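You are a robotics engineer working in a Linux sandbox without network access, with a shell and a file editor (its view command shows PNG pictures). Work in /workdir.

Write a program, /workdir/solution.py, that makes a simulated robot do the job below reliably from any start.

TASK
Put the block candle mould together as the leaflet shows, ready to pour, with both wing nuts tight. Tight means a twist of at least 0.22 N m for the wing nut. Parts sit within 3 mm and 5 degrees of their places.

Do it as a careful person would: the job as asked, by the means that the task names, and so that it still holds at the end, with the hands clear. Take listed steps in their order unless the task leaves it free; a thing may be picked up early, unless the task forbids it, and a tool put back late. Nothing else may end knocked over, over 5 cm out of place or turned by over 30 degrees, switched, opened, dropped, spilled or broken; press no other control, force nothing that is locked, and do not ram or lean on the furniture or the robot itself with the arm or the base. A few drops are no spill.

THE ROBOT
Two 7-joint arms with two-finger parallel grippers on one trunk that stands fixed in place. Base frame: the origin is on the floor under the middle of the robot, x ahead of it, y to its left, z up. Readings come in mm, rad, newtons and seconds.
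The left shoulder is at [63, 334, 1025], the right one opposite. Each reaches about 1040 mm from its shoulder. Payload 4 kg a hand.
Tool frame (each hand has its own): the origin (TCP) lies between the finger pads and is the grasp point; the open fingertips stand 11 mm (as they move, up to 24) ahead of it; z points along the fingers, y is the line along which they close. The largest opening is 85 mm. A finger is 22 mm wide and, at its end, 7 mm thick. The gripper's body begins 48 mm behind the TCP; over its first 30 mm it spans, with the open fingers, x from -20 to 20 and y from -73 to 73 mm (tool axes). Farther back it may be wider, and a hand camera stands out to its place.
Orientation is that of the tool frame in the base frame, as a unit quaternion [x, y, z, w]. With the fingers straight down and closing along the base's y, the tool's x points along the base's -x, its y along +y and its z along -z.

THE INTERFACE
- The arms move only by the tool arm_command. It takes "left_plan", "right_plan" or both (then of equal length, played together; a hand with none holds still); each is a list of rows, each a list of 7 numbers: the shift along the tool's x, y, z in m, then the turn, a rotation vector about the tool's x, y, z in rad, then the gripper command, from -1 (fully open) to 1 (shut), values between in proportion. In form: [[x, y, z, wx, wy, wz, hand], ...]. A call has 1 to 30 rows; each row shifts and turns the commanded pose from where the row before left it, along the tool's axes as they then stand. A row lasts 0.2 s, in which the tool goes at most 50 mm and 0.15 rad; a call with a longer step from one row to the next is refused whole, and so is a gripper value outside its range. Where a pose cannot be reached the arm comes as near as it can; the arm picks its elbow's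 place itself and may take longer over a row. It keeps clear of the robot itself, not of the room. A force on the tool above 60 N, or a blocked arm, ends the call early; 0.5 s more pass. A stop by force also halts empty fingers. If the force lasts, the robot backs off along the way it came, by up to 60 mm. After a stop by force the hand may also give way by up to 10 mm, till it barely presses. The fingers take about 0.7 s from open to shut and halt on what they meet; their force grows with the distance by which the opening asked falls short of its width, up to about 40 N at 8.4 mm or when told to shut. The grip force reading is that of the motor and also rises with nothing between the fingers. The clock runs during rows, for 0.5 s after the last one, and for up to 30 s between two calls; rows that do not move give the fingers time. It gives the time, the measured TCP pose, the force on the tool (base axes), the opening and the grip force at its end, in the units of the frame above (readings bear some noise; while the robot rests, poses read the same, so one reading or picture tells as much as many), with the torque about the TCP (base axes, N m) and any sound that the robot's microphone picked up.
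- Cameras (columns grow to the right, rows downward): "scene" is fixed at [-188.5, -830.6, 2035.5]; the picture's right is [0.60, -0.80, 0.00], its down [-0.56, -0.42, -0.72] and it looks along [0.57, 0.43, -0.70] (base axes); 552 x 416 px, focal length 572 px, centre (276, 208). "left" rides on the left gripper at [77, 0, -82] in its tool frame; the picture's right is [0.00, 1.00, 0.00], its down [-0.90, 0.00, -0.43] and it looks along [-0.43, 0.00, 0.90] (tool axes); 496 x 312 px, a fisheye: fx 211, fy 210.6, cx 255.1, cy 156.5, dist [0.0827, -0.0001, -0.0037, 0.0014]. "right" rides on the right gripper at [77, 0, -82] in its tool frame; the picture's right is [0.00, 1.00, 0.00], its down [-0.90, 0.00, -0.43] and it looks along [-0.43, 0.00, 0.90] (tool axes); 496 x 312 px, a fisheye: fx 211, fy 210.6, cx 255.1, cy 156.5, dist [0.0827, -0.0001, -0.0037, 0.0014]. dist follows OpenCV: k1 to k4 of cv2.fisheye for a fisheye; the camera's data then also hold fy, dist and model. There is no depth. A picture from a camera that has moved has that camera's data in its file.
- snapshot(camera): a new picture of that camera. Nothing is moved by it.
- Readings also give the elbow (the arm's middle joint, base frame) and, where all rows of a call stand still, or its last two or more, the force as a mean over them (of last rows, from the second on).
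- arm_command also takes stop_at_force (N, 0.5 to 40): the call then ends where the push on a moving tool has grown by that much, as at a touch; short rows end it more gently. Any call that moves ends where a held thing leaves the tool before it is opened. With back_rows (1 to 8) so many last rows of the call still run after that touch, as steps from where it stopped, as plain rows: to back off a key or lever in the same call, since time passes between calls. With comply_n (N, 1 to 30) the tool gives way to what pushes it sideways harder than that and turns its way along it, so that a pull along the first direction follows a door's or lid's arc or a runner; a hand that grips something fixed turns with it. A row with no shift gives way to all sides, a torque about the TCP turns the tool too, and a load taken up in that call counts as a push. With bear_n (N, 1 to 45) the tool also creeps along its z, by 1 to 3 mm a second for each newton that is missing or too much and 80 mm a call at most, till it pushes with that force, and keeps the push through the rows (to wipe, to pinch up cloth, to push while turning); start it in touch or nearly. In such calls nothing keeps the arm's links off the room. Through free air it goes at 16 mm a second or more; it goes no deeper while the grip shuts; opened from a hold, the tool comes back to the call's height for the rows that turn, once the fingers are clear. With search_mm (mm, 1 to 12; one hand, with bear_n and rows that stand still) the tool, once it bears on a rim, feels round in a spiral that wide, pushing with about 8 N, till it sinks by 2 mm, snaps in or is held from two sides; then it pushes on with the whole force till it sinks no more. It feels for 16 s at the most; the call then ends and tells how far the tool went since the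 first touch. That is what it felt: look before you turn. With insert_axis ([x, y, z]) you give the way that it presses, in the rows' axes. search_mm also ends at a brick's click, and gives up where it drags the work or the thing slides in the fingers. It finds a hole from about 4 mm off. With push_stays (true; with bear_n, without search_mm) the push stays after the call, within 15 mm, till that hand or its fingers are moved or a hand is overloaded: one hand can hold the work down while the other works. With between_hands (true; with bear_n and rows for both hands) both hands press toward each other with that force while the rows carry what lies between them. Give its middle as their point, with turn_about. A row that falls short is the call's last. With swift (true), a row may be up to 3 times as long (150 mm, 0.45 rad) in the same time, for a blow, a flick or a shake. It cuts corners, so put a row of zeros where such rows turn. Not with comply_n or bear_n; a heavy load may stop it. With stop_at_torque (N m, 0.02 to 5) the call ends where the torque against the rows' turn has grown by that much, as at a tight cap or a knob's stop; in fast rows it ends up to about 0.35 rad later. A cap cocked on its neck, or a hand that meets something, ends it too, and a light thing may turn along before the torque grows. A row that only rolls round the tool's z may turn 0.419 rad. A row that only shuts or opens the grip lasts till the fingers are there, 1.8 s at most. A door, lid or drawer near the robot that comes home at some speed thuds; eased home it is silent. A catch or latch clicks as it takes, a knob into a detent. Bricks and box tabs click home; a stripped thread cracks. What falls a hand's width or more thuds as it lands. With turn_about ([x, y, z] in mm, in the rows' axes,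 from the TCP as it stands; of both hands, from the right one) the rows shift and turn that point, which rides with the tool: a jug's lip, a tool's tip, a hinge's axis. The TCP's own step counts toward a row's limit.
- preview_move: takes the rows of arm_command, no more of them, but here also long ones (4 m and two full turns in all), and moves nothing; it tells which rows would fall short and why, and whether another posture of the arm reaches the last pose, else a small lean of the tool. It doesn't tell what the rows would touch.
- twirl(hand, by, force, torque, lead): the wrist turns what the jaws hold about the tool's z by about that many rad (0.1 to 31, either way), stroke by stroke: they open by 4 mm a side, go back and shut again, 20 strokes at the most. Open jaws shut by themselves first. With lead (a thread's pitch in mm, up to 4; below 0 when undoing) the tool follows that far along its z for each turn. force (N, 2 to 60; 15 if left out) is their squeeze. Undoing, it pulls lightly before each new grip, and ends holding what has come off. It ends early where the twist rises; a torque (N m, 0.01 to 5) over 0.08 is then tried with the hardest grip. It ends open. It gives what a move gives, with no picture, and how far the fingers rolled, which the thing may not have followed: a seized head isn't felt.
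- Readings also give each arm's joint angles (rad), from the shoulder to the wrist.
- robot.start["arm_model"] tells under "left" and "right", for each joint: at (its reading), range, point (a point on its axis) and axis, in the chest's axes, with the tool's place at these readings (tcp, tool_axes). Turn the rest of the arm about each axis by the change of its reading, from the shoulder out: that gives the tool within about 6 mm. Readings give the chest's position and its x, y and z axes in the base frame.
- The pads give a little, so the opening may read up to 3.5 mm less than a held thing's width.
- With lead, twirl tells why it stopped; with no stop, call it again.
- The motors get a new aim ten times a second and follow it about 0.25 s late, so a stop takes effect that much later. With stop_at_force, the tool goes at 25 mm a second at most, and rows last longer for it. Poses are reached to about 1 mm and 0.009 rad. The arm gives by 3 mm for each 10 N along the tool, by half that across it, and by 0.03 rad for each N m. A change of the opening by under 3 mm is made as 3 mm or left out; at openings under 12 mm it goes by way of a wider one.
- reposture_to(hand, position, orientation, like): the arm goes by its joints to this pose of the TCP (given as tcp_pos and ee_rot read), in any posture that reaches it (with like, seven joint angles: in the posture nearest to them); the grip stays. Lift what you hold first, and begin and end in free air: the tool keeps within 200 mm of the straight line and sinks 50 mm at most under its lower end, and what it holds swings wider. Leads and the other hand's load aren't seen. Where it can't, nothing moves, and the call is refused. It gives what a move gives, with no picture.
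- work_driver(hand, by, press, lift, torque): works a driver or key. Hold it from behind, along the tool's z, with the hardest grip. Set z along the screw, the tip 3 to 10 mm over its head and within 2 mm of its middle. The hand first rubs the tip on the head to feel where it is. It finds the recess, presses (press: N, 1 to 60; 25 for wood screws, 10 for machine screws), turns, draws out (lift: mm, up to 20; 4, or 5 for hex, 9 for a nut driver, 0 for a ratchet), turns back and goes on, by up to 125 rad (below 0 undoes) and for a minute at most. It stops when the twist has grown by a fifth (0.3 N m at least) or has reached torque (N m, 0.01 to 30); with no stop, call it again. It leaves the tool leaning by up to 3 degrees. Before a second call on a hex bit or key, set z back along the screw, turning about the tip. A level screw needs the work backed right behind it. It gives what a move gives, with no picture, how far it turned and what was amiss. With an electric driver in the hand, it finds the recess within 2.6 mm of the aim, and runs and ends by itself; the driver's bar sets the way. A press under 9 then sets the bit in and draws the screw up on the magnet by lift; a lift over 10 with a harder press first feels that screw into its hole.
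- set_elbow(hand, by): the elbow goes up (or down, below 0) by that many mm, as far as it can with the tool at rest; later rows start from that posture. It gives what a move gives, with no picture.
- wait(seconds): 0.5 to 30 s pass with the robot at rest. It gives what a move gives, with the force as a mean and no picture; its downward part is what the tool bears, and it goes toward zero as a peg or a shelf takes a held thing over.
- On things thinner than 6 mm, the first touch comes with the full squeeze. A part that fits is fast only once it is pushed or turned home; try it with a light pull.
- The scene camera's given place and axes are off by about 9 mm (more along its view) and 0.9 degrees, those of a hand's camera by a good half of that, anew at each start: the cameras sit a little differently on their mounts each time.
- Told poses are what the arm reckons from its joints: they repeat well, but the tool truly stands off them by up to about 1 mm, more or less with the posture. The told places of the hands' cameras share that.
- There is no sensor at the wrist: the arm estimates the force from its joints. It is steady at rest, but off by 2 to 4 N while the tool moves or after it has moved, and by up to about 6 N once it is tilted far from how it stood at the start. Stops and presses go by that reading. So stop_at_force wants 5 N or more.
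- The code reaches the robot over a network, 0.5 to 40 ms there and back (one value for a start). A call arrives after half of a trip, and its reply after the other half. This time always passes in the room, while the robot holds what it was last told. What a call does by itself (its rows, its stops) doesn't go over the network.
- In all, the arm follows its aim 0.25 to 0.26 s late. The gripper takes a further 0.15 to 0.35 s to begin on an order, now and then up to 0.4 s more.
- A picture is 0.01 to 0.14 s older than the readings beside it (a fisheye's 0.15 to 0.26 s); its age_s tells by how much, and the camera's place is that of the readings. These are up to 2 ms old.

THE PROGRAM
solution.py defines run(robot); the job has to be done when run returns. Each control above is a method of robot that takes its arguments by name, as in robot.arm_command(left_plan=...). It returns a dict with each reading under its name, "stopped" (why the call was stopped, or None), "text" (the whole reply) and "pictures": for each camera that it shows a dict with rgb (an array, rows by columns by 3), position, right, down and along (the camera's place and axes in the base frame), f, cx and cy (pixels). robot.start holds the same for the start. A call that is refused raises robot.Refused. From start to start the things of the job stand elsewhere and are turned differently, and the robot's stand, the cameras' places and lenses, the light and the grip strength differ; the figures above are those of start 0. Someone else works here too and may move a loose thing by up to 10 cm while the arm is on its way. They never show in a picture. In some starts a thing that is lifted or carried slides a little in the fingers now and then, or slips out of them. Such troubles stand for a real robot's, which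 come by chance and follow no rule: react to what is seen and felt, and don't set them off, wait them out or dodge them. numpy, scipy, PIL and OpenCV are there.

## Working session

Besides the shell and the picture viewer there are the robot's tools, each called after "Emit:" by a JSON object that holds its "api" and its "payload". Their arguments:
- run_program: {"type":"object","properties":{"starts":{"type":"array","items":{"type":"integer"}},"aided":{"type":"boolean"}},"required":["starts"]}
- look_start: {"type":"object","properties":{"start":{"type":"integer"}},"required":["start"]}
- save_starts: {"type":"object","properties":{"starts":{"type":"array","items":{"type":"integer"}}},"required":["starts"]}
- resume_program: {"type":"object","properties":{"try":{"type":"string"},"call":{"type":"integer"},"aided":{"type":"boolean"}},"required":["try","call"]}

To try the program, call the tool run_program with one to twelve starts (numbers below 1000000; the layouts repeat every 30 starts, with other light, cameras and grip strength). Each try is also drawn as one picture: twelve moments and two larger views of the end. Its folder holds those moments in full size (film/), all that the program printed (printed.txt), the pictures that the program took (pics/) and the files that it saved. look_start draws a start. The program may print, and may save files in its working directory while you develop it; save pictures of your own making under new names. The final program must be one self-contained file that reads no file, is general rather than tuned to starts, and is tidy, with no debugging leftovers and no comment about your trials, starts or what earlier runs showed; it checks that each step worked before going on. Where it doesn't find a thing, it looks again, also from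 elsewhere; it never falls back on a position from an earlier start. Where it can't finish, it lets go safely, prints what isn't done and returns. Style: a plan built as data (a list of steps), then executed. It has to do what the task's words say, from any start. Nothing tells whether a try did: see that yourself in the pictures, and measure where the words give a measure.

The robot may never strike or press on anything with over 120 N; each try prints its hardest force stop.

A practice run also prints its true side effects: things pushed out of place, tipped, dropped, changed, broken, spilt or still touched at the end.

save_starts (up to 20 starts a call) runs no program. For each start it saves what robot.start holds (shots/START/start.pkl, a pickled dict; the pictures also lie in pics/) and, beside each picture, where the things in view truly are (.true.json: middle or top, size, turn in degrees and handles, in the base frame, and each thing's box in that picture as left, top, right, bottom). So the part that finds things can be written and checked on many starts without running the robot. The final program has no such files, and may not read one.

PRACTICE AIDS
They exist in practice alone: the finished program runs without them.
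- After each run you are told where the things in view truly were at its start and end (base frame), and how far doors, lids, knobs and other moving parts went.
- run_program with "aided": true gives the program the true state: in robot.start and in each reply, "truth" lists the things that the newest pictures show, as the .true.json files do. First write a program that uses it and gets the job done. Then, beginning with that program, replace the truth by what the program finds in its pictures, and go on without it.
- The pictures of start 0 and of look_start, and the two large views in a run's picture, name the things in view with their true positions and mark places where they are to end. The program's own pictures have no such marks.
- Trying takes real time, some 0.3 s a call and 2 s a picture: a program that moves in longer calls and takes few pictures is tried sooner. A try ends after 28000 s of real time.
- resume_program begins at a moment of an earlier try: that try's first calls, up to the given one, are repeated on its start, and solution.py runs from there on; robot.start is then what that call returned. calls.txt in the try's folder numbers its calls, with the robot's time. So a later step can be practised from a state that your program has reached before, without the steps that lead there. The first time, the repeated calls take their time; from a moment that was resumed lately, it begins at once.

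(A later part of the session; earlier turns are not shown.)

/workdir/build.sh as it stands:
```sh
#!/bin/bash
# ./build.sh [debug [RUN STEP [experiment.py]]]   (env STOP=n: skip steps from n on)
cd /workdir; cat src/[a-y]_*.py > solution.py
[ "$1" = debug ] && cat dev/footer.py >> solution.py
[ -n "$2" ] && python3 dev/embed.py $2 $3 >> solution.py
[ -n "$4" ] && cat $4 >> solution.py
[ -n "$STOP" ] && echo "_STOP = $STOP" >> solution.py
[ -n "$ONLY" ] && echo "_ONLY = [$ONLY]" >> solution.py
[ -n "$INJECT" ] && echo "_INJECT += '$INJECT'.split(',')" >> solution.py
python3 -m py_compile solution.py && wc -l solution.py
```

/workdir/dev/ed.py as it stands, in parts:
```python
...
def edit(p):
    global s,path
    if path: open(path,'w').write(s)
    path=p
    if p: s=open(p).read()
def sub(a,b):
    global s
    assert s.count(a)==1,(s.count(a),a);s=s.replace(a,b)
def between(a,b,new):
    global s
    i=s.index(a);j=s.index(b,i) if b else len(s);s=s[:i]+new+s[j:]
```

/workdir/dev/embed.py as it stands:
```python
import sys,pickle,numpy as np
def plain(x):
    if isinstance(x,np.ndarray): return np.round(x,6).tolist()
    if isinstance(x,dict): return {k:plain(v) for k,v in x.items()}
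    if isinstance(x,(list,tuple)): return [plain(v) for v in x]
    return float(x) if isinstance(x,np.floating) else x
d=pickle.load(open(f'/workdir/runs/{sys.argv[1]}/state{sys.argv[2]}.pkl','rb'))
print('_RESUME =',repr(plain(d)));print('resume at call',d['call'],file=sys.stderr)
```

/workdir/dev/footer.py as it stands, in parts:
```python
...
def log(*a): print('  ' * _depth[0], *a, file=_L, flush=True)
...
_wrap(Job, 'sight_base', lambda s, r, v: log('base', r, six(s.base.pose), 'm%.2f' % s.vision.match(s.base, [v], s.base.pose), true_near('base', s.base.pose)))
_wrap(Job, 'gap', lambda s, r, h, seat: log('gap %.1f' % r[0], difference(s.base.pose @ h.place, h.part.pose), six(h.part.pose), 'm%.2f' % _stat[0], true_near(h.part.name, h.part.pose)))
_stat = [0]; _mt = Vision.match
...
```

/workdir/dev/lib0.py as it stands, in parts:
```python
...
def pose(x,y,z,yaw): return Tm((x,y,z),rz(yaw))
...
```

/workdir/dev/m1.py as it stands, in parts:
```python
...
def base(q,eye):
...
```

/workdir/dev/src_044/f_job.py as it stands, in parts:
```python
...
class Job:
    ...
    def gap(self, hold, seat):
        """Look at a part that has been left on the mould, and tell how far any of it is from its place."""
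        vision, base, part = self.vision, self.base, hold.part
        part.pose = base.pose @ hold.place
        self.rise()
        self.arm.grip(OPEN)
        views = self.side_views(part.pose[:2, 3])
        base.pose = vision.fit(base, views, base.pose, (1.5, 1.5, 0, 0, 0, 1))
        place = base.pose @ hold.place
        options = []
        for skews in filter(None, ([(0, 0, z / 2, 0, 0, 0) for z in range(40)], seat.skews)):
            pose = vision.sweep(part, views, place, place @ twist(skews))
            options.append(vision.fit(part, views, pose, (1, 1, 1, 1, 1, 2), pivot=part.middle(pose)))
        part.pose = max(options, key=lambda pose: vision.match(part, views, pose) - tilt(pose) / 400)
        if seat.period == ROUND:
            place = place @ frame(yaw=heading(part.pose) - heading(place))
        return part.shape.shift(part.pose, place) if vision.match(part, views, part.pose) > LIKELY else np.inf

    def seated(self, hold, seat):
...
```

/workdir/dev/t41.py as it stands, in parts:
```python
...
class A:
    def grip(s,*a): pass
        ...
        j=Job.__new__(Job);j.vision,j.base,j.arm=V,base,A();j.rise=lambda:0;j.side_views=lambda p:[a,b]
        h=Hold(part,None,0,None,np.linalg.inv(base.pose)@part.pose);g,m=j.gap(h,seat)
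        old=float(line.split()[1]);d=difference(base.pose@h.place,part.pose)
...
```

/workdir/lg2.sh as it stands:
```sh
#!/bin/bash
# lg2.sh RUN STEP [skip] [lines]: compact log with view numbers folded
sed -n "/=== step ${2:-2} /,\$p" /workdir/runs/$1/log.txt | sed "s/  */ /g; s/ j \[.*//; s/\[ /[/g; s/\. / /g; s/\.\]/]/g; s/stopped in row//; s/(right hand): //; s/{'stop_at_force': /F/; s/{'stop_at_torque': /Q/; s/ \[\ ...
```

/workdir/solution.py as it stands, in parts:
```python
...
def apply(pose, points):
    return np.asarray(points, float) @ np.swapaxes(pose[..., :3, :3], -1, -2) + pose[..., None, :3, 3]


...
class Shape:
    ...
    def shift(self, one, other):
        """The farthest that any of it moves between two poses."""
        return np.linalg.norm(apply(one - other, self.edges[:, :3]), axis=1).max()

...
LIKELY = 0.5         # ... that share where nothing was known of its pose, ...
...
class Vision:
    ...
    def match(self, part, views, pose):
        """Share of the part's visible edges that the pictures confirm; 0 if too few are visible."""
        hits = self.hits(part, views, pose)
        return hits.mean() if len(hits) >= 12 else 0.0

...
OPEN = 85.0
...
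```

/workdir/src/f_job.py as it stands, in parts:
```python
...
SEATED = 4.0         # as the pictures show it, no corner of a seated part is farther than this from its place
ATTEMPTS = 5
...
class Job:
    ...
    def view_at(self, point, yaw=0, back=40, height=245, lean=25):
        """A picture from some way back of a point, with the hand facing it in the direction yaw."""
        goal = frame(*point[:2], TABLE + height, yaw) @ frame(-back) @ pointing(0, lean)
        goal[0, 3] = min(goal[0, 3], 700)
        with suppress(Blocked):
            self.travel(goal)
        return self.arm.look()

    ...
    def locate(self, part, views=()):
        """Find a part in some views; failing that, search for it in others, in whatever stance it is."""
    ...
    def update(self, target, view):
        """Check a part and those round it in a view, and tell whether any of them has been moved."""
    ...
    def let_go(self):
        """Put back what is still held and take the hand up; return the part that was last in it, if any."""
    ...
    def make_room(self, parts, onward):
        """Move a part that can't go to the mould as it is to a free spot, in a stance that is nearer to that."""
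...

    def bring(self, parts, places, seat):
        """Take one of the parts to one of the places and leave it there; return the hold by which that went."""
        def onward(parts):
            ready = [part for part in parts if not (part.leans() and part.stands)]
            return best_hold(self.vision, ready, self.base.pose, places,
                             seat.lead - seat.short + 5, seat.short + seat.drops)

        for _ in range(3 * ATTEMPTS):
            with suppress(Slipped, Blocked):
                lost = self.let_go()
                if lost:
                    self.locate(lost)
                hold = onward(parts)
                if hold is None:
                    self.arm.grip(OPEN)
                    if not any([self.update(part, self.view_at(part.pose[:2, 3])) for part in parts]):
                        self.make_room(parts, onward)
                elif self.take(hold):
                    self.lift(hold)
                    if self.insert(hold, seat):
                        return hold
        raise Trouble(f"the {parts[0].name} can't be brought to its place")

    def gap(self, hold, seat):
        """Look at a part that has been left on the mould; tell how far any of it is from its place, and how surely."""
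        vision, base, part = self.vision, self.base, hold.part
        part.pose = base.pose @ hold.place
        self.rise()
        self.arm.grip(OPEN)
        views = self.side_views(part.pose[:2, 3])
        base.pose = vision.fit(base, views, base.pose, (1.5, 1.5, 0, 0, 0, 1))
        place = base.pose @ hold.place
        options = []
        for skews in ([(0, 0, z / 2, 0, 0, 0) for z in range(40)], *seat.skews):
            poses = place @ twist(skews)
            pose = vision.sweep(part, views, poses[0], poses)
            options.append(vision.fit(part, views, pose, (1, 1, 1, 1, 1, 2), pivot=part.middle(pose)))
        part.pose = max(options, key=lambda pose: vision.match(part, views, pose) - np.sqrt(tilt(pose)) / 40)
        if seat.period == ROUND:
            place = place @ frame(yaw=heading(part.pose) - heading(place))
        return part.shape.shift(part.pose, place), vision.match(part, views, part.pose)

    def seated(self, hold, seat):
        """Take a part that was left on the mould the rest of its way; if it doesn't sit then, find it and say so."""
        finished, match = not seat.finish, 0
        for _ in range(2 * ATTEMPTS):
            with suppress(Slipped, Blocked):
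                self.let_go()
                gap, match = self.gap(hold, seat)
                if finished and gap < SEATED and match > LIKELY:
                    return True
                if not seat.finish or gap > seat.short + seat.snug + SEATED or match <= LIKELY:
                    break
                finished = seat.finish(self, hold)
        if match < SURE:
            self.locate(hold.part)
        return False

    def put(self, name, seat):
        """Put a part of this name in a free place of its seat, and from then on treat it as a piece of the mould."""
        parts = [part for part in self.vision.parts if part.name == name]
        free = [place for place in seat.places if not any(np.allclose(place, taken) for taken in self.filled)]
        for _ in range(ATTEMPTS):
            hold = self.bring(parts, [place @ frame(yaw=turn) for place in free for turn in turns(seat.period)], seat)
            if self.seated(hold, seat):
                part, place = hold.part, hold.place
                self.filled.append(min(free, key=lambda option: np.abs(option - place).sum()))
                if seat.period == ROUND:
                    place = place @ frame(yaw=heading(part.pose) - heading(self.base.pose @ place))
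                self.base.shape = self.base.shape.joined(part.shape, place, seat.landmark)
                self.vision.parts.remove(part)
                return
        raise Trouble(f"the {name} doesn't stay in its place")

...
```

```bash
cd /workdir; for s in 121 123 124 126; do echo "######## $s"; ./lg2.sh 047_start$s 3 7 26 | cut -c1-170; done
```

```text
######## 121
 >aim half w2.8 at(21.6, 0) lean10 c7.3
 v21 load True [613.47 -229.38 1055.52 -79.15 0.18] m0.82 inhand [21.57 -2.73 96.64] TRUE [612.28 -229.01 1055 -79 ] tilt 0
 v22 load True [613.67 -229.25 942.78 -78.66 0.3 ] m0.90 inhand [21.54 -2.67 96.53] TRUE [612.04 -230.06 942 -78 ] tilt 0
 >lower half w2.8 at(21.6, 0) lean10 c7.3
 INJECT half moved [-54 -266 39]
 sunk 0.0
 !! Slipped injected
 >seated half w2.8 at(21.6, 0) lean10 c7.3
 >gap half w2.8 at(21.6, 0) lean10 c7.3
 v23 v24 gap 74.6 [6.99 -0.38 0.72 0.69 -52.31 0.18] [613.81 -229.11 920.72 -79.24 52.31] m0.76 TRUE [605.04 -189.06 920 -78 ] tilt 54
 >take half w2.8 at(21.6, 0) lean35 c9.2
 v25 >locate half
 at [672.16 128.74 900 89.07 0 ] TRUE [672.25 129.75 900 91 ] tilt 0
 v26 = True [671.71 128.32 900 90.55 0 ] w 2.9 TRUE [672.25 129.75 900 91 ] tilt 0
 >aim half w2.8 at(21.6, 0) lean35 c9.2
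 v27 load True [611.29 -213.73 1057.01 100.84 0.23] m0.78 inhand [21.42 10.22 104.86] TRUE [610.72 -212.99 1057 101 ] tilt 0
 play F10} [597.2 -197.6 1080.5] yaw12 w 2.9  10 the forc
 >aim half w2.8 at(21.6, 0) lean35 c9.2
 v28 load True [609.86 -213.17 1054.9 101.1 0.78] m0.93 inhand [21.41 10.14 104.79] TRUE [609.72 -213.99 1054 101 ] tilt 1
 play F10} [597.1 -196.5 1079.7] yaw11 w 3.2  10 the forc
 >aim half w2.8 at(21.6, 0) lean35 c9.2
 v29 load True [609.74 -212.97 1055.07 100.88 0.24] m0.89 inhand [21.42 10.15 104.75] TRUE [608.72 -212.99 1055 101 ] tilt 1
 play F10} [597 -197 1078.6] yaw11 w 2.9  10 the forc
 >aim half w2.8 at(21.6, 0) lean35 c9.2
 v30 load True [609.38 -213.72 1054.22 101 0.58] m0.91 inhand [21.4 10.1 104.7] TRUE [608.72 -213.99 1054 101 ] tilt 1
 play F10} [597.6 -195.7 1064.8] yaw11 w 2.9  11 the forc
######## 123
 >aim half w2.8 at(21.6, 0) lean10 c6.6
 v29 load True [645.16 -247.87 1055.92 -89.4 0.28] m0.81 inhand [21.38 -2.67 98.71] TRUE [644.75 -247.75 1055 -89 ] tilt 0
 v30 load True [647.44 -247.51 941.95 -89.51 0.14] m0.87 inhand [21.33 -2.73 98.29] TRUE [646.75 -247.75 941 -89 ] tilt 0
 >lower half w2.8 at(21.6, 0) lean10 c6.6
 INJECT half moved [-1 -326 39]
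 sunk 0.0
 !! Slipped injected
 >seated half w2.8 at(21.6, 0) lean10 c6.6
 >gap half w2.8 at(21.6, 0) lean10 c6.6
 v31 v32 gap 74.4 [8.45 -0.16 0.78 0.31 -53.21 -0.44] [645.52 -248.09 920.78 -90.25 53.21] m0.70 TRUE [645 -206.75 920 -90 ] tilt 54
 >take half w2.8 at(21.6, 0) lean35 c8.8
 v33 >locate half
 at [667.41 136.46 900 114.15 0 ] TRUE [668.02 137.09 900 115 ] tilt 0
 v34 = True [667.33 136.66 900 115.19 0 ] w 3.0 TRUE [668.02 137.09 900 115 ] tilt 0
 >aim half w2.8 at(21.6, 0) lean35 c8.8
 v35 load True [644.05 -231.9 1056.47 90.54 0.21] m0.82 inhand [21.29 9.01 104.6 ] TRUE [643.25 -232.25 1056 91 ] tilt 0
 play F10} [636.1 -211.3 1080.9] yaw1 w 3.0  9 
 >aim half w2.8 at(21.6, 0) lean35 c8.8
 v36 load True [644.74 -229.19 1054.8 90.46 0.08] m0.77 inhand [21.33 9.01 104.58] TRUE [644.25 -230.25 1054 91 ] tilt 1
 play F10} [635.8 -212.3 1079.6] yaw1 w 3.0  10 the forc
 >aim half w2.8 at(21.6, 0) lean35 c8.8
 v37 load True [645.23 -230.68 1054.62 90.45 0.08] m0.77 inhand [21.33 9 104.55] TRUE [645.25 -231.25 1054 91 ] tilt 1
 play F10} [636.1 -212.1 1067.8] yaw1 w 3.0  11 the forc
 >aim half w2.8 at(21.6, 0) lean35 c8.8
 v38 load True [645.6 -231.89 1055.15 90.42 0.2 ] m0.85 inhand [21.33 8.68 104.64] TRUE [645.25 -232.25 1054 91 ] tilt 1
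 play F10} [636.3 -211.6 1068.2] yaw1 w 3.0  11 the forc
######## 124
 >aim half w2.8 at(21.6, 0) lean10 c7.1
 v22 load True [614.56 -206.3 1055.1 105.43 0.63] m0.74 inhand [21.55 3.07 98.69] TRUE [614.93 -205.7 1055 106 ] tilt 0
 INJECT half moved [43 -349 122]
 !! Slipped injected
 >seated half w2.8 at(21.6, 0) lean10 c7.1
 >gap half w2.8 at(21.6, 0) lean10 c7.1
 v23 v24 gap 19.2 [1.39 0.08 0.73 -0.41 -12.51 1.07] [617.21 -212.37 920.73 106.91 12.52] m0.33 TRUE [645.25 -216.25 922 91 ] tilt 43
 >locate half
 v25 v26 v27 v28 v29 v30 search half m0.00 [782 -378] [([683.0, 57.0, 945.0], 0), ([645.0, -202.0, 974.0], 43)]
 v31 v32 v33 search half m0.00 [706 -378] [([683.0, 57.0, 945.0], 0), ([645.0, -202.0, 974.0], 43)]
 v34 v35 v36 search half m0.00 [738 -378] [([683.0, 57.0, 945.0], 0), ([645.0, -202.0, 974.0], 43)]
 v37 v38 v39 v40 v41 v42 v43 v44 search half m0.34 [870 -552] [858.7 -547.7 937.4] tilt 177 [([683.0, 57.0, 945.0], 0), ([645.0, -202.0, 974.0], 43)]
 v45 v46 v47 search half m0.00 [658 -208] [([683.0, 57.0, 945.0], 0), ([645.0, -202.0, 974.0], 43)]
 v48 v49 v50 search half m0.39 [826 -528] [862 -547.6 975.5] tilt 41 [([683.0, 57.0, 945.0], 0), ([645.0, -202.0, 974.0], 43)]
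 v51 v52 v53 v54 v55 v56 v57 v58 v59 v60 search half m0.40 [866 -552] [867.2 -550.1 970 ] tilt 41 [([683.0, 57.0, 945.0], 0), ([645.0, -202.0, 974.0], 43)]
 v61 v62 v63 search half m0.37 [906 -584] [861.2 -549.7 949.1] tilt 166 [([683.0, 57.0, 945.0], 0), ([645.0, -202.0, 974.0], 43)]
 v64 v65 v66 search half m0.40 [818 -532] [847.2 -554.4 940.9] tilt 122 [([683.0, 57.0, 945.0], 0), ([645.0, -202.0, 974.0], 43)]
 !! Trouble the half can't be found
 !! Trouble the half can't be found
 !! Trouble the half can't be found
 FAILED 3 the half can't be found
 === step 4 call 261 t402.4
 >put half
 >take half w2.8 at(21.6, 0) lean35 c14.1
 v67 >locate half
 at [676.9 70.96 900 -66.62 0 ] TRUE [677.43 70.12 900 -67 ] tilt 0
######## 126
 >aim half w2.8 at(21.6, 0) lean10 c7.1
 v21 load True [626.53 -231.31 1055.42 -89.42 0.18] m0.86 inhand [21.26 -2.78 96.83] TRUE [626 -229.75 1055 -90 ] tilt 0
 v22 load True [625.77 -231.11 941.77 -89.87 0.42] m0.81 inhand [21.23 -2.78 96.65] TRUE [625 -229.75 941 -90 ] tilt 0
 >lower half w2.8 at(21.6, 0) lean10 c7.1
 INJECT half moved [-12 -297 32]
 sunk 0.0
 !! Slipped injected
 >seated half w2.8 at(21.6, 0) lean10 c7.1
 >gap half w2.8 at(21.6, 0) lean10 c7.1
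 v23 v24 gap 74.4 [7.04 0.05 0.4 -0.03 -52.14 -0.65] [625.27 -231.05 920.4 -90.29 52.14] m0.76 TRUE [625 -188.75 920 -90 ] tilt 53
 >take half w2.8 at(21.6, 0) lean35 c9.9
 v25 >locate half
 at [557.06 147.85 900 74.69 0 ] TRUE [556.31 149.24 900 75 ] tilt 0
 v26 = True [556.78 148.32 900 74.89 0 ] w 2.7 TRUE [556.31 149.24 900 75 ] tilt 0
 >aim half w2.8 at(21.6, 0) lean35 c9.9
 v27 load True [622.79 -216.23 1061.04 90.07 0.52] m0.89 inhand [21.85 9.86 99.48] TRUE [623 -214.25 1056 90 ] tilt 0
 play F10} [614.4 -197 1080.4] yaw1 w 2.7  9 
 >aim half w2.8 at(21.6, 0) lean35 c9.9
 v28 load True [622.92 -216.17 1054.88 90.75 0.58] m0.95 inhand [21.86 9.44 99.64] TRUE [623.25 -215.25 1050 91 ] tilt 1
 play F10} [616 -195.5 1079.5] yaw0 w 3.1  9 
 >aim half w2.8 at(21.6, 0) lean35 c9.9
 v29 load True [624.97 -214.69 1054.88 90.34 0.53] m1.00 inhand [21.86 9.38 99.64] TRUE [625.25 -213.25 1050 91 ] tilt 1
 play F10} [615.5 -196.1 1078 ] yaw1 w 3.1  9 
 >aim half w2.8 at(21.6, 0) lean35 c9.9
 v30 load True [623.92 -213.83 1055.34 90.8 0.54] m1.00 inhand [21.84 9.37 99.6 ] TRUE [624.25 -212.25 1051 91 ] tilt 1
 play F10} [614.1 -194.9 1067.6] yaw1 w 2.7  10 the forc
```

```bash
cd /workdir && for s in 127 128 130 134; do echo "######## $s"; ./lg2.sh 047_start$s 3 7 18 | cut -c1-170; done
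```

```text
######## 127
 >aim half w2.8 at(21.6, 0) lean10 c7.1
 v21 load True [656.81 -238.59 1055.48 -81.59 0.2 ] m0.79 inhand [22.01 -2.44 97.05] TRUE [657.02 -239.89 1055 -82 ] tilt 0
 v22 load True [656.1 -236.32 942.72 -81.15 0.24] m0.91 inhand [21.95 -2.56 96.57] TRUE [655.77 -237.93 942 -81 ] tilt 0
 >lower half w2.8 at(21.6, 0) lean10 c7.1
 INJECT half moved [6 -312 37]
 sunk 0.0
 !! Slipped injected
 >seated half w2.8 at(21.6, 0) lean10 c7.1
 >gap half w2.8 at(21.6, 0) lean10 c7.1
 v23 v24 gap 74.1 [6.56 0.04 1.08 0.95 -51.78 -0.37] [656.33 -237.2 921.08 -82.63 51.79] m0.68 TRUE [649.77 -198.93 920 -81 ] tilt 54
 >take half w2.8 at(21.6, 0) lean35 c9.3
 v25 >locate half
 at [573.72 155.09 900 95.55 0 ] TRUE [574.49 153.83 900 96 ] tilt 0
 v26 = True [573.86 155.51 900 96.21 0 ] w 3.0 TRUE [574.49 153.83 900 96 ] tilt 0
 >aim half w2.8 at(21.6, 0) lean35 c9.3
 v27 load True [655.64 -222.34 1054.61 98.51 0.32] m0.70 inhand [21.21 9.18 104.8 ] TRUE [654.98 -224.11 1055 98 ] tilt 0
 play F10} [641.9 -203.5 1081.3] yaw7 w 3.3  9 
 >aim half w2.8 at(21.6, 0) lean35 c9.3
######## 128
 >aim half w2.8 at(21.6, 0) lean10 c6.8
 v21 load True [637.51 -233.55 1054.56 -87.66 0.57] m0.80 inhand [21.66 -3.34 98.47] TRUE [637.25 -233.77 1055 -87 ] tilt 0
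 v22 load True [638.1 -232.92 942.35 -87.23 0.47] m0.84 inhand [21.63 -3.33 98.2 ] TRUE [636.25 -233.77 941 -87 ] tilt 1
 >lower half w2.8 at(21.6, 0) lean10 c6.8
 INJECT half moved [-12 -299 36]
 sunk 0.0
 !! Slipped injected
 >seated half w2.8 at(21.6, 0) lean10 c6.8
 >gap half w2.8 at(21.6, 0) lean10 c6.8
 v23 v24 gap 74.1 [7.07 -0.12 1.04 0.79 -52.1 0.14] [638.06 -233.27 921.04 -87.86 52.11] m0.59 TRUE [635.25 -192.77 920 -87 ] tilt 53
 >locate half
 v25 v26 v27 v28 v29 v30 search half m0.00 [642 -193] [([636.0, -207.0, 958.0], 53), ([641.0, 155.0, 945.0], 0)]
 v31 v32 v33 search half m0.00 [802 -341] [([636.0, -207.0, 958.0], 53), ([641.0, 155.0, 945.0], 0)]
 v34 v35 v36 search half m0.34 [626 -217] [655.7 -184.2 939.8] tilt 150 [([636.0, -207.0, 958.0], 53), ([641.0, 155.0, 945.0], 0)]
 v37 v38 v39 v40 v41 v42 v43 v44 search half m0.00 [874 -552] [([636.0, -207.0, 958.0], 53), ([641.0, 155.0, 945.0], 0)]
 v45 v46 v47 search half m0.00 [646 -192] [([636.0, -207.0, 958.0], 53), ([641.0, 155.0, 945.0], 0)]
 v48 v49 v50 search half m0.34 [830 -528] [857.3 -551.1 958.5] tilt 169 [([636.0, -207.0, 958.0], 53), ([641.0, 155.0, 945.0], 0)]
 v51 v52 v53 v54 v55 v56 v57 v58 v59 v60 search half m0.37 [906 -276] [971.5 -274.4 1048.6] tilt 93 [([636.0, -207.0, 958.0], 53), ([641.0, 155.0, 945.0], 0)]
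######## 130
 >aim half w2.8 at(21.6, 0) lean35 c9.3
 v21 load True [627.88 -205.03 1055.23 -88.85 0.26] m0.95 inhand [21.33 -9.8 104.59] TRUE [627.75 -204.75 1055 -89 ] tilt 0
 INJECT half moved [-58 -300 143]
 !! Slipped injected
 >seated half w2.8 at(21.6, 0) lean35 c9.3
 >gap half w2.8 at(21.6, 0) lean35 c9.3
 v22 v23 gap 74.7 [9.72 0.1 -0.01 0.98 -54.15 -0.35] [627.57 -207.24 919.99 -89.74 54.15] m0.69 TRUE [625.75 -164.75 920 -89 ] tilt 55
 >take half w2.8 at(21.6, 0) lean35 c9.7
 v24 >locate half
 at [658.25 127.95 900 76.13 0 ] TRUE [658.79 128.12 900 77 ] tilt 0
 v25 = True [658.8 127.82 900 77.06 0 ] w 2.7 TRUE [658.79 128.12 900 77 ] tilt 0
 >aim half w2.8 at(21.6, 0) lean35 c9.7
 v26 load True [627.86 -190.42 1053.5 91.34 0.21] m0.74 inhand [21.91 9.01 105.34] TRUE [627.5 -190.24 1053 92 ] tilt 0
 play F10} [617.9 -169.4 1081 ] yaw1 w 2.7  10 the forc
 >aim half w2.8 at(21.6, 0) lean35 c9.7
 v27 load True [626.25 -189.43 1054.92 91.31 0.31] m0.76 inhand [21.92 8.8 105.36] TRUE [626.5 -189.24 1054 92 ] tilt 1
 play F10} [618.6 -168.9 1079.4] yaw1 w 3.2  10 the forc
 >aim half w2.8 at(21.6, 0) lean35 c9.7
######## 134
 >aim half w2.8 at(21.6, 0) lean10 c7.3
 v21 load True [625.99 -225.82 1054.34 -76.17 0.21] m0.82 inhand [21.51 -2.67 96.94] TRUE [625.55 -225.17 1054 -76 ] tilt 0
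 INJECT half moved [-17 -298 76]
 !! Slipped injected
 >seated half w2.8 at(21.6, 0) lean10 c7.3
 >gap half w2.8 at(21.6, 0) lean10 c7.3
 v22 v23 gap 74.2 [8.55 -0.23 0.84 0.18 -53.06 -0.83] [624.59 -226.25 920.84 -77.41 53.06] m0.69 TRUE [615.79 -184.12 920 -77 ] tilt 55
 >take half w2.8 at(21.6, 0) lean35 c9.1
 v24 >locate half
 at [674.93 111.27 900 92.73 0 ] TRUE [674.99 112.78 900 94 ] tilt 0
 v25 = True [674.98 111.33 900 92.52 0 ] w 2.7 TRUE [674.99 112.78 900 94 ] tilt 0
 >aim half w2.8 at(21.6, 0) lean35 c9.1
 v26 load True [621.34 -209.34 1055.13 104.02 0.26] m0.72 inhand [21.42 9.13 104.97] TRUE [621.45 -207.83 1056 104 ] tilt 0
 play F10} [607.4 -193.5 1080.3] yaw14 w 2.7  9 
 >aim half w2.8 at(21.6, 0) lean35 c9.1
 v27 load True [620.35 -208.66 1054.65 104.32 0.68] m0.75 inhand [21.47 8.95 104.89] TRUE [620.45 -207.83 1055 104 ] tilt 1
 play F10} [608 -192.3 1079.8] yaw13 w 2.7  9 
 >aim half w2.8 at(21.6, 0) lean35 c9.1
```

```bash
cd /workdir && export OMP_NUM_THREADS=1 OPENBLAS_NUM_THREADS=1 && PYTHONPATH=dev python3 - <<'E'
from ed import *
edit('src/f_job.py')
sub('''"""Look at a part that has been left on the mould; tell how far any of it is from its place, and how surely."""''',
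    '''"""Look at a part that has been left on the mould, and tell how far any of it is from its place."""''')
sub('''        return part.shape.shift(part.pose, place), vision.match(part, views, part.pose)
''','''        return part.shape.shift(part.pose, place) if vision.match(part, views, part.pose) > LIKELY else np.inf
''')
between('    def seated(self','    def put(self','''    def seated(self, hold, seat):
        """Take a part that has been left on the mould the rest of its way, and tell whether it then sits."""
        finished = False
        for _ in range(2 * ATTEMPTS):
            with suppress(Slipped, Blocked):
                self.let_go()
                gap = self.gap(hold, seat)
                if gap == np.inf:
                    self.locate(hold.part)
                if seat.finish is None or gap > seat.short + seat.snug + SEATED or finished and gap < SEATED:
                    return gap < SEATED
                finished = seat.finish(self, hold)
        return False

''')
sub('''                hold = onward(parts)
                if hold is None:
                    self.arm.grip(OPEN)
                    if not any([self.update(part, self.view_at(part.pose[:2, 3])) for part in parts]):
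                        self.make_room(parts, onward)
''','''                due = list(filter(self.in_the_way, parts)) or parts
                hold = onward(due)
                if hold is None:
                    self.arm.grip(OPEN)
                    if not any([self.update(part, self.view_at(part.pose[:2, 3])) for part in due]):
                        self.make_room(due, onward)
''')
sub('''    def bring(self''','''    def in_the_way(self, part):
        """Whether a loose part lies on the mould."""
        x, y, z = apply(np.linalg.inv(self.base.pose) @ part.pose, [part.shape.middle])[0]
        return abs(x) < 85 and abs(y) < 55 and z > 16

    def bring(self''')
edit('dev/footer.py')
sub("log('gap %.1f' % r[0],","log('gap %.1f' % r,")
edit(None)
E
sed -i 's/g,m=j.gap(h,seat)/g=j.gap(h,seat);m=V.match(part,[a,b],part.pose)/' dev/t41.py; awk 'length>120' src/*.py; ./build.sh; grep -c "INJECT\|_ONLY" solution.py
```

```text
1783 solution.py
0
```

Emit:
{"api": "run_program", "payload": {"starts": [332,343], "aided": false}}

```text
start 332: the program ran to its end; ended at 1227 s after 775 calls; force stops 0; side effects: none; picture: runs/048_start332/film.png
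truly, at the start (base frame, mm): mould base middle [696.0, -237.0, 967.0], turned -80.0 degrees; mould seal middle [555.0, -158.0, 906.0], turned -88.0 degrees; mould half middle [650.0, 65.0, 945.0], turned -110.0 degrees; mould half middle [649.0, 165.0, 945.0], turned 74.0 degrees; wide clamp band middle [565.0, -31.0, 907.0], turned -89.0 degrees; narrow clamp band middle [563.0, 122.0, 907.0], turned -65.0 degrees; mould bridge middle [542.0, -478.0, 921.0], turned -92.0 degrees; wick pin middle [683.0, -434.0, 968.0], turned -92.0 degrees; filling funnel middle [680.0, -523.0, 963.0], turned -92.0 degrees; wing nut middle [609.0, -436.0, 918.0], turned -100.0 degrees; wing nut middle [605.0, -525.0, 918.0], turned -84.0 degrees; fittings rack middle [612.0, -481.0, 922.0], turned -92.0 degrees; leaflet middle [805.0, 86.0, 1033.0], turned -92.0 degrees
truly, at the end (base frame, mm): mould base middle [678.0, -240.0, 967.0], turned -83.0 degrees; mould seal middle [678.0, -240.0, 922.0], turned -83.0 degrees; mould half middle [679.0, -254.0, 965.0], turned -83.0 degrees; mould half middle [676.0, -226.0, 965.0], turned 97.0 degrees; wide clamp band middle [677.0, -239.0, 955.0], turned -83.0 degrees; narrow clamp band middle [678.0, -240.0, 989.0], turned -83.0 degrees; mould bridge middle [677.0, -241.0, 1015.0], turned -83.0 degrees; wick pin middle [678.0, -240.0, 980.0], turned -86.0 degrees; filling funnel middle [679.0, -254.0, 1040.0], turned -56.0 degrees; wing nut middle [671.0, -183.0, 1031.0], turned -39.0 degrees; wing nut middle [684.0, -298.0, 1031.0], turned -20.0 degrees; fittings rack middle [612.0, -481.0, 922.0], turned -92.0 degrees
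truly, parts that move: top black chest drawer slides from 0 (shut) to 353 (open) mm: 0 at the start, 0 to 0 on the way, 0 at the end; second black chest drawer slides from 0 (shut) to 353 (open) mm: 0 at the start, 0 to 0 on the way, 0 at the end
The mould is ready to pour.

start 343: the program ran to its end; ended at 1212 s after 764 calls; force stops 0; side effects: none; picture: runs/048_start343/film.png
truly, at the start (base frame, mm): mould base middle [706.0, -231.0, 967.0], turned -103.0 degrees; mould seal middle [575.0, -146.0, 906.0], turned -108.0 degrees; mould half middle [636.0, 38.0, 945.0], turned -83.0 degrees; mould half middle [651.0, 164.0, 945.0], turned 116.0 degrees; wide clamp band middle [536.0, -47.0, 907.0], turned -92.0 degrees; narrow clamp band middle [564.0, 59.0, 907.0], turned -100.0 degrees; mould bridge middle [569.0, -481.0, 921.0], turned -84.0 degrees; wick pin middle [703.0, -418.0, 968.0], turned -84.0 degrees; filling funnel middle [712.0, -507.0, 963.0], turned -84.0 degrees; wing nut middle [629.0, -430.0, 918.0], turned -92.0 degrees; wing nut middle [638.0, -520.0, 918.0], turned -76.0 degrees
truly, at the end (base frame, mm): mould base middle [675.0, -229.0, 967.0], turned -83.0 degrees; mould seal middle [674.0, -230.0, 922.0], turned -83.0 degrees; mould half middle [676.0, -244.0, 965.0], turned -83.0 degrees; mould half middle [672.0, -216.0, 965.0], turned 97.0 degrees; wide clamp band middle [675.0, -230.0, 955.0], turned -83.0 degrees; narrow clamp band middle [675.0, -229.0, 989.0], turned -83.0 degrees; mould bridge middle [675.0, -229.0, 1015.0], turned -82.0 degrees; wick pin middle [675.0, -229.0, 980.0], turned -76.0 degrees; filling funnel middle [677.0, -242.0, 1040.0], turned -47.0 degrees; wing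 nut middle [667.0, -172.0, 1031.0], turned -37.0 degrees; wing nut middle [682.0, -287.0, 1031.0], turned -29.0 degrees; fittings rack middle [638.0, -474.0, 922.0], turned -84.0 degrees
truly, parts that move: top black chest drawer slides from 0 (shut) to 353 (open) mm: 0 at the start, 0 to 0 on the way, 0 at the end; second black chest drawer slides from 0 (shut) to 353 (open) mm: 0 at the start, 0 to 0 on the way, 0 at the end
The mould is ready to pour.
```

```bash
cd /workdir && cp -r src dev/src_048 && cp solution.py dev/solution_048.py && STOP=6 INJECT=3m,4m ./build.sh debug
```

```text
1940 solution.py
```

Emit:
{"api": "run_program", "payload": {"starts": [121,123,128,130,134,127], "aided": true}}

```text
start 121: the program ran to its end; ended at 639 s after 389 calls; force stops 0; side effects: none; picture: runs/049_start121/film.png
truly, at the start (base frame, mm): mould base middle [612.0, -222.0, 967.0], turned -79.0 degrees; mould seal middle [637.0, -79.0, 906.0], turned -93.0 degrees; mould half middle [665.0, 23.0, 945.0], turned -100.0 degrees; mould half middle [672.0, 144.0, 945.0], turned 91.0 degrees; wide clamp band middle [536.0, -67.0, 907.0], turned -98.0 degrees; narrow clamp band middle [573.0, 58.0, 907.0], turned -89.0 degrees; mould bridge middle [582.0, -466.0, 921.0], turned -111.0 degrees; wick pin middle [730.0, -470.0, 968.0], turned -111.0 degrees; filling funnel middle [698.0, -554.0, 963.0], turned -111.0 degrees; wing nut middle [659.0, -447.0, 918.0], turned -119.0 degrees; wing nut middle [627.0, -532.0, 918.0], turned -103.0 degrees; fittings rack middle [647.0, -491.0, 922.0], turned -111.0 degrees
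truly, at the end (base frame, mm): mould base middle [612.0, -222.0, 967.0], turned -79.0 degrees; mould seal middle [612.0, -222.0, 922.0], turned -78.0 degrees; mould half middle [614.0, -237.0, 965.0], turned -79.0 degrees; mould half middle [609.0, -209.0, 965.0], turned 101.0 degrees; wide clamp band middle [612.0, -223.0, 955.0], turned -79.0 degrees; narrow clamp band middle [573.0, 58.0, 907.0], turned -89.0 degrees; mould bridge middle [582.0, -466.0, 921.0], turned -111.0 degrees; wick pin middle [730.0, -470.0, 968.0], turned -111.0 degrees; filling funnel middle [698.0, -554.0, 963.0], turned -111.0 degrees; wing nut middle [659.0, -447.0, 918.0], turned -119.0 degrees; wing nut middle [627.0, -532.0, 918.0], turned -103.0 degrees; fittings rack middle [647.0, -491.0, 922.0], turned -111.0 degrees
truly, parts that move: top black chest drawer slides from 0 (shut) to 353 (open) mm: 0 at the start, 0 to 0 on the way, 0 at the end; second black chest drawer slides from 0 (shut) to 353 (open) mm: 0 at the start, 0 to 0 on the way, 0 at the end
The mould is ready to pour.

start 123: the program ran to its end; ended at 648 s after 434 calls; force stops 0; side effects: none; picture: runs/049_start123/film.png
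truly, at the start (base frame, mm): mould base middle [646.0, -240.0, 967.0], turned -89.0 degrees; mould seal middle [678.0, -69.0, 906.0], turned -97.0 degrees; mould half middle [656.0, 66.0, 945.0], turned -61.0 degrees; mould half middle [662.0, 150.0, 945.0], turned 115.0 degrees; wide clamp band middle [561.0, -98.0, 907.0], turned -123.0 degrees; narrow clamp band middle [569.0, 11.0, 907.0], turned -63.0 degrees; mould bridge middle [598.0, -482.0, 921.0], turned -103.0 degrees; wick pin middle [745.0, -466.0, 968.0], turned -103.0 degrees; filling funnel middle [725.0, -553.0, 963.0], turned -103.0 degrees; wing nut middle [671.0, -453.0, 918.0], turned -111.0 degrees; wing nut middle [651.0, -541.0, 918.0], turned -95.0 degrees; fittings rack middle [666.0, -498.0, 922.0], turned -103.0 degrees
truly, at the end (base frame, mm): mould base middle [646.0, -240.0, 967.0], turned -89.0 degrees; mould seal middle [646.0, -240.0, 922.0], turned -90.0 degrees; mould half middle [645.0, -226.0, 965.0], turned 91.0 degrees; mould half middle [646.0, -254.0, 965.0], turned -89.0 degrees; wide clamp band middle [646.0, -239.0, 955.0], turned -89.0 degrees; narrow clamp band middle [569.0, 11.0, 907.0], turned -63.0 degrees; mould bridge middle [598.0, -482.0, 921.0], turned -103.0 degrees; wick pin middle [745.0, -466.0, 968.0], turned -103.0 degrees; filling funnel middle [725.0, -553.0, 963.0], turned -103.0 degrees; wing nut middle [671.0, -453.0, 918.0], turned -111.0 degrees; wing nut middle [651.0, -541.0, 918.0], turned -95.0 degrees; fittings rack middle [666.0, -498.0, 922.0], turned -103.0 degrees
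truly, parts that move: top black chest drawer slides from 0 (shut) to 353 (open) mm: 0 at the start, 0 to 0 on the way, 0 at the end; second black chest drawer slides from 0 (shut) to 353 (open) mm: 0 at the start, 0 to 0 on the way, 0 at the end
The mould is ready to pour.

start 128: the program ran to its end; ended at 598 s after 381 calls; force stops 0; side effects: none; picture: runs/049_start128/film.png
truly, at the start (base frame, mm): mould base middle [637.0, -226.0, 967.0], turned -87.0 degrees; mould seal middle [655.0, -58.0, 906.0], turned -91.0 degrees; mould half middle [655.0, 53.0, 945.0], turned -71.0 degrees; mould half middle [641.0, 155.0, 945.0], turned 121.0 degrees; wide clamp band middle [570.0, -74.0, 907.0], turned -102.0 degrees; narrow clamp band middle [559.0, 58.0, 907.0], turned -51.0 degrees; mould bridge middle [565.0, -502.0, 921.0], turned -81.0 degrees; wick pin middle [695.0, -431.0, 968.0], turned -81.0 degrees; filling funnel middle [709.0, -519.0, 963.0], turned -81.0 degrees; wing nut middle [622.0, -447.0, 918.0], turned -89.0 degrees; wing nut middle [636.0, -536.0, 918.0], turned -73.0 degrees; fittings rack middle [634.0, -491.0, 922.0], turned -81.0 degrees; leaflet middle [808.0, 94.0, 1033.0], turned -88.0 degrees
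truly, at the end (base frame, mm): mould base middle [637.0, -226.0, 967.0], turned -87.0 degrees; mould seal middle [637.0, -226.0, 922.0], turned -87.0 degrees; mould half middle [636.0, -212.0, 965.0], turned 93.0 degrees; mould half middle [637.0, -240.0, 965.0], turned -87.0 degrees; wide clamp band middle [636.0, -226.0, 955.0], turned -87.0 degrees; narrow clamp band middle [559.0, 58.0, 907.0], turned -51.0 degrees; mould bridge middle [565.0, -502.0, 921.0], turned -81.0 degrees; wick pin middle [695.0, -431.0, 968.0], turned -81.0 degrees; filling funnel middle [709.0, -519.0, 963.0], turned -81.0 degrees; wing nut middle [622.0, -447.0, 918.0], turned -89.0 degrees; wing nut middle [636.0, -536.0, 918.0], turned -73.0 degrees; fittings rack middle [634.0, -491.0, 922.0], turned -81.0 degrees
truly, parts that move: top black chest drawer slides from 0 (shut) to 353 (open) mm: 0 at the start, 0 to 0 on the way, 0 at the end; second black chest drawer slides from 0 (shut) to 353 (open) mm: 0 at the start, 0 to 0 on the way, 0 at the end
The mould is ready to pour.

start 130: the program ran to its end; ended at 559 s after 350 calls; force stops 0; side effects: none; picture: runs/049_start130/film.png
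truly, at the start (base frame, mm): mould base middle [627.0, -198.0, 967.0], turned -89.0 degrees; mould seal middle [684.0, -16.0, 906.0], turned -81.0 degrees; mould half middle [685.0, 82.0, 945.0], turned -91.0 degrees; mould half middle [662.0, 142.0, 945.0], turned 77.0 degrees; wide clamp band middle [567.0, -15.0, 907.0], turned -78.0 degrees; narrow clamp band middle [549.0, 115.0, 907.0], turned -100.0 degrees; mould bridge middle [591.0, -403.0, 921.0], turned -92.0 degrees; wick pin middle [732.0, -358.0, 968.0], turned -92.0 degrees; filling funnel middle [730.0, -447.0, 963.0], turned -92.0 degrees; wing nut middle [657.0, -360.0, 918.0], turned -100.0 degrees; wing nut middle [655.0, -450.0, 918.0], turned -84.0 degrees; leaflet middle [833.0, 26.0, 1033.0], turned -89.0 degrees
truly, at the end (base frame, mm): mould base middle [627.0, -198.0, 967.0], turned -89.0 degrees; mould seal middle [627.0, -197.0, 922.0], turned -89.0 degrees; mould half middle [627.0, -183.0, 965.0], turned 91.0 degrees; mould half middle [628.0, -212.0, 965.0], turned -89.0 degrees; wide clamp band middle [628.0, -198.0, 955.0], turned -88.0 degrees; narrow clamp band middle [549.0, 115.0, 907.0], turned -100.0 degrees; mould bridge middle [591.0, -403.0, 921.0], turned -92.0 degrees; wick pin middle [732.0, -358.0, 968.0], turned -92.0 degrees; filling funnel middle [730.0, -447.0, 963.0], turned -92.0 degrees; wing nut middle [657.0, -360.0, 918.0], turned -100.0 degrees; wing nut middle [655.0, -450.0, 918.0], turned -84.0 degrees; fittings rack middle [661.0, -405.0, 922.0], turned -92.0 degrees
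truly, parts that move: top black chest drawer slides from 0 (shut) to 353 (open) mm: 0 at the start, 0 to 0 on the way, 0 at the end; second black chest drawer slides from 0 (shut) to 353 (open) mm: 0 at the start, 0 to 0 on the way, 0 at the end
The mould is ready to pour.

start 134: the program ran to its end; ended at 617 s after 397 calls; force stops 0; side effects: none; picture: runs/049_start134/film.png
truly, at the start (base frame, mm): mould base middle [623.0, -217.0, 967.0], turned -76.0 degrees; mould seal middle [639.0, -21.0, 906.0], turned -97.0 degrees; mould half middle [640.0, 59.0, 945.0], turned -95.0 degrees; mould half middle [674.0, 127.0, 945.0], turned 94.0 degrees; wide clamp band middle [547.0, -26.0, 907.0], turned -103.0 degrees; narrow clamp band middle [549.0, 78.0, 907.0], turned -106.0 degrees; mould bridge middle [581.0, -459.0, 921.0], turned -88.0 degrees; wick pin middle [719.0, -405.0, 968.0], turned -88.0 degrees; filling funnel middle [722.0, -495.0, 963.0], turned -88.0 degrees; wing nut middle [644.0, -412.0, 918.0], turned -96.0 degrees; wing nut middle [647.0, -502.0, 918.0], turned -80.0 degrees; leaflet middle [822.0, 59.0, 1033.0], turned -93.0 degrees
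truly, at the end (base frame, mm): mould base middle [623.0, -217.0, 967.0], turned -76.0 degrees; mould seal middle [623.0, -217.0, 922.0], turned 104.0 degrees; mould half middle [619.0, -203.0, 965.0], turned 104.0 degrees; mould half middle [626.0, -231.0, 965.0], turned -76.0 degrees; wide clamp band middle [622.0, -217.0, 955.0], turned -76.0 degrees; narrow clamp band middle [549.0, 78.0, 907.0], turned -106.0 degrees; mould bridge middle [581.0, -459.0, 921.0], turned -88.0 degrees; wick pin middle [719.0, -405.0, 968.0], turned -88.0 degrees; filling funnel middle [722.0, -495.0, 963.0], turned -88.0 degrees; wing nut middle [644.0, -412.0, 918.0], turned -96.0 degrees; wing nut middle [647.0, -502.0, 918.0], turned -80.0 degrees; fittings rack middle [651.0, -457.0, 922.0], turned -88.0 degrees
truly, parts that move: top black chest drawer slides from 0 (shut) to 353 (open) mm: 0 at the start, 0 to 0 on the way, 0 at the end; second black chest drawer slides from 0 (shut) to 353 (open) mm: 0 at the start, 0 to 0 on the way, 0 at the end
The mould is ready to pour.

start 127: the program ran to its end; ended at 596 s after 389 calls; force stops 0; side effects: none; picture: runs/049_start127/film.png
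truly, at the start (base frame, mm): mould base middle [654.0, -232.0, 967.0], turned -81.0 degrees; mould seal middle [620.0, -86.0, 906.0], turned -74.0 degrees; mould half middle [651.0, 60.0, 945.0], turned -89.0 degrees; mould half middle [573.0, 168.0, 945.0], turned 96.0 degrees; wide clamp band middle [544.0, 9.0, 907.0], turned -88.0 degrees; narrow clamp band middle [673.0, 125.0, 907.0], turned -68.0 degrees; mould bridge middle [615.0, -504.0, 921.0], turned -66.0 degrees; wick pin middle [722.0, -401.0, 968.0], turned -66.0 degrees; filling funnel middle [759.0, -483.0, 963.0], turned -66.0 degrees; wing nut middle [656.0, -436.0, 918.0], turned -74.0 degrees; wing nut middle [693.0, -518.0, 918.0], turned -58.0 degrees; fittings rack middle [679.0, -475.0, 922.0], turned -66.0 degrees
truly, at the end (base frame, mm): mould base middle [654.0, -232.0, 967.0], turned -81.0 degrees; mould seal middle [654.0, -232.0, 922.0], turned -81.0 degrees; mould half middle [652.0, -218.0, 965.0], turned 98.0 degrees; mould half middle [656.0, -246.0, 965.0], turned -82.0 degrees; wide clamp band middle [654.0, -232.0, 955.0], turned -82.0 degrees; narrow clamp band middle [673.0, 125.0, 907.0], turned -68.0 degrees; mould bridge middle [615.0, -504.0, 921.0], turned -66.0 degrees; wick pin middle [722.0, -401.0, 968.0], turned -66.0 degrees; filling funnel middle [759.0, -483.0, 963.0], turned -66.0 degrees; wing nut middle [656.0, -436.0, 918.0], turned -74.0 degrees; wing nut middle [693.0, -518.0, 918.0], turned -58.0 degrees; fittings rack middle [679.0, -475.0, 922.0], turned -66.0 degrees
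truly, parts that move: top black chest drawer slides from 0 (shut) to 353 (open) mm: 0 at the start, 0 to 0 on the way, 0 at the end; second black chest drawer slides from 0 (shut) to 353 (open) mm: 0 at the start, 0 to 0 on the way, 0 at the end
The mould is ready to pour.
```

```bash
cd /workdir; for s in 121 123 128 130 134 127; do echo -n "$s: "; grep -h "INJECT\|SLIP\|^ *gap [0-9][0-9]\.[0-9].*tilt [1-9]\|gap inf" runs/049_start$s/log.txt | sed -E 's/  */ /g; s/\[.*\] m/m/; s/TRUE.*tilt/tilt/' | tr '\n' '|' | cut -c1-230; echo; done; diff -r src dev/src_048 && echo same; INJECT=5m,6m,8m,9m,11m,12m ./build.sh debug
```

```text
121:  INJECT half moved [ -55. -266. 132.]| gap inf m0.35 tilt 94|

123:  gap 13.8 m0.69 tilt 1| INJECT half moved [ -2. -326. 35.]| gap 74.3 m0.78 tilt 54|

128:  gap 14.3 m0.72 tilt 1| INJECT half moved [ -11. -300. 35.]| gap 76.6 m0.59 tilt 53|

130:  gap 15.5 m0.72 tilt 1| INJECT half moved [ -59. -301. 87.]| gap 74.3 m0.74 tilt 54|

134:  gap 14.5 m0.70 tilt 2| INJECT half moved [ -16. -298. 132.]| gap 74.7 m0.68 tilt 56| INJECT half moved [ -51. -336. 76.]| gap 12.9 m0.86 tilt 12|

127:  gap 14.1 m0.67 tilt 1| INJECT half moved [ 6. -313. 134.]| gap 77.2 m0.71 tilt 54| INJECT half moved [ 84. -394. 43.]| gap 12.0 m0.74 tilt 12|

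same
1939 solution.py
```

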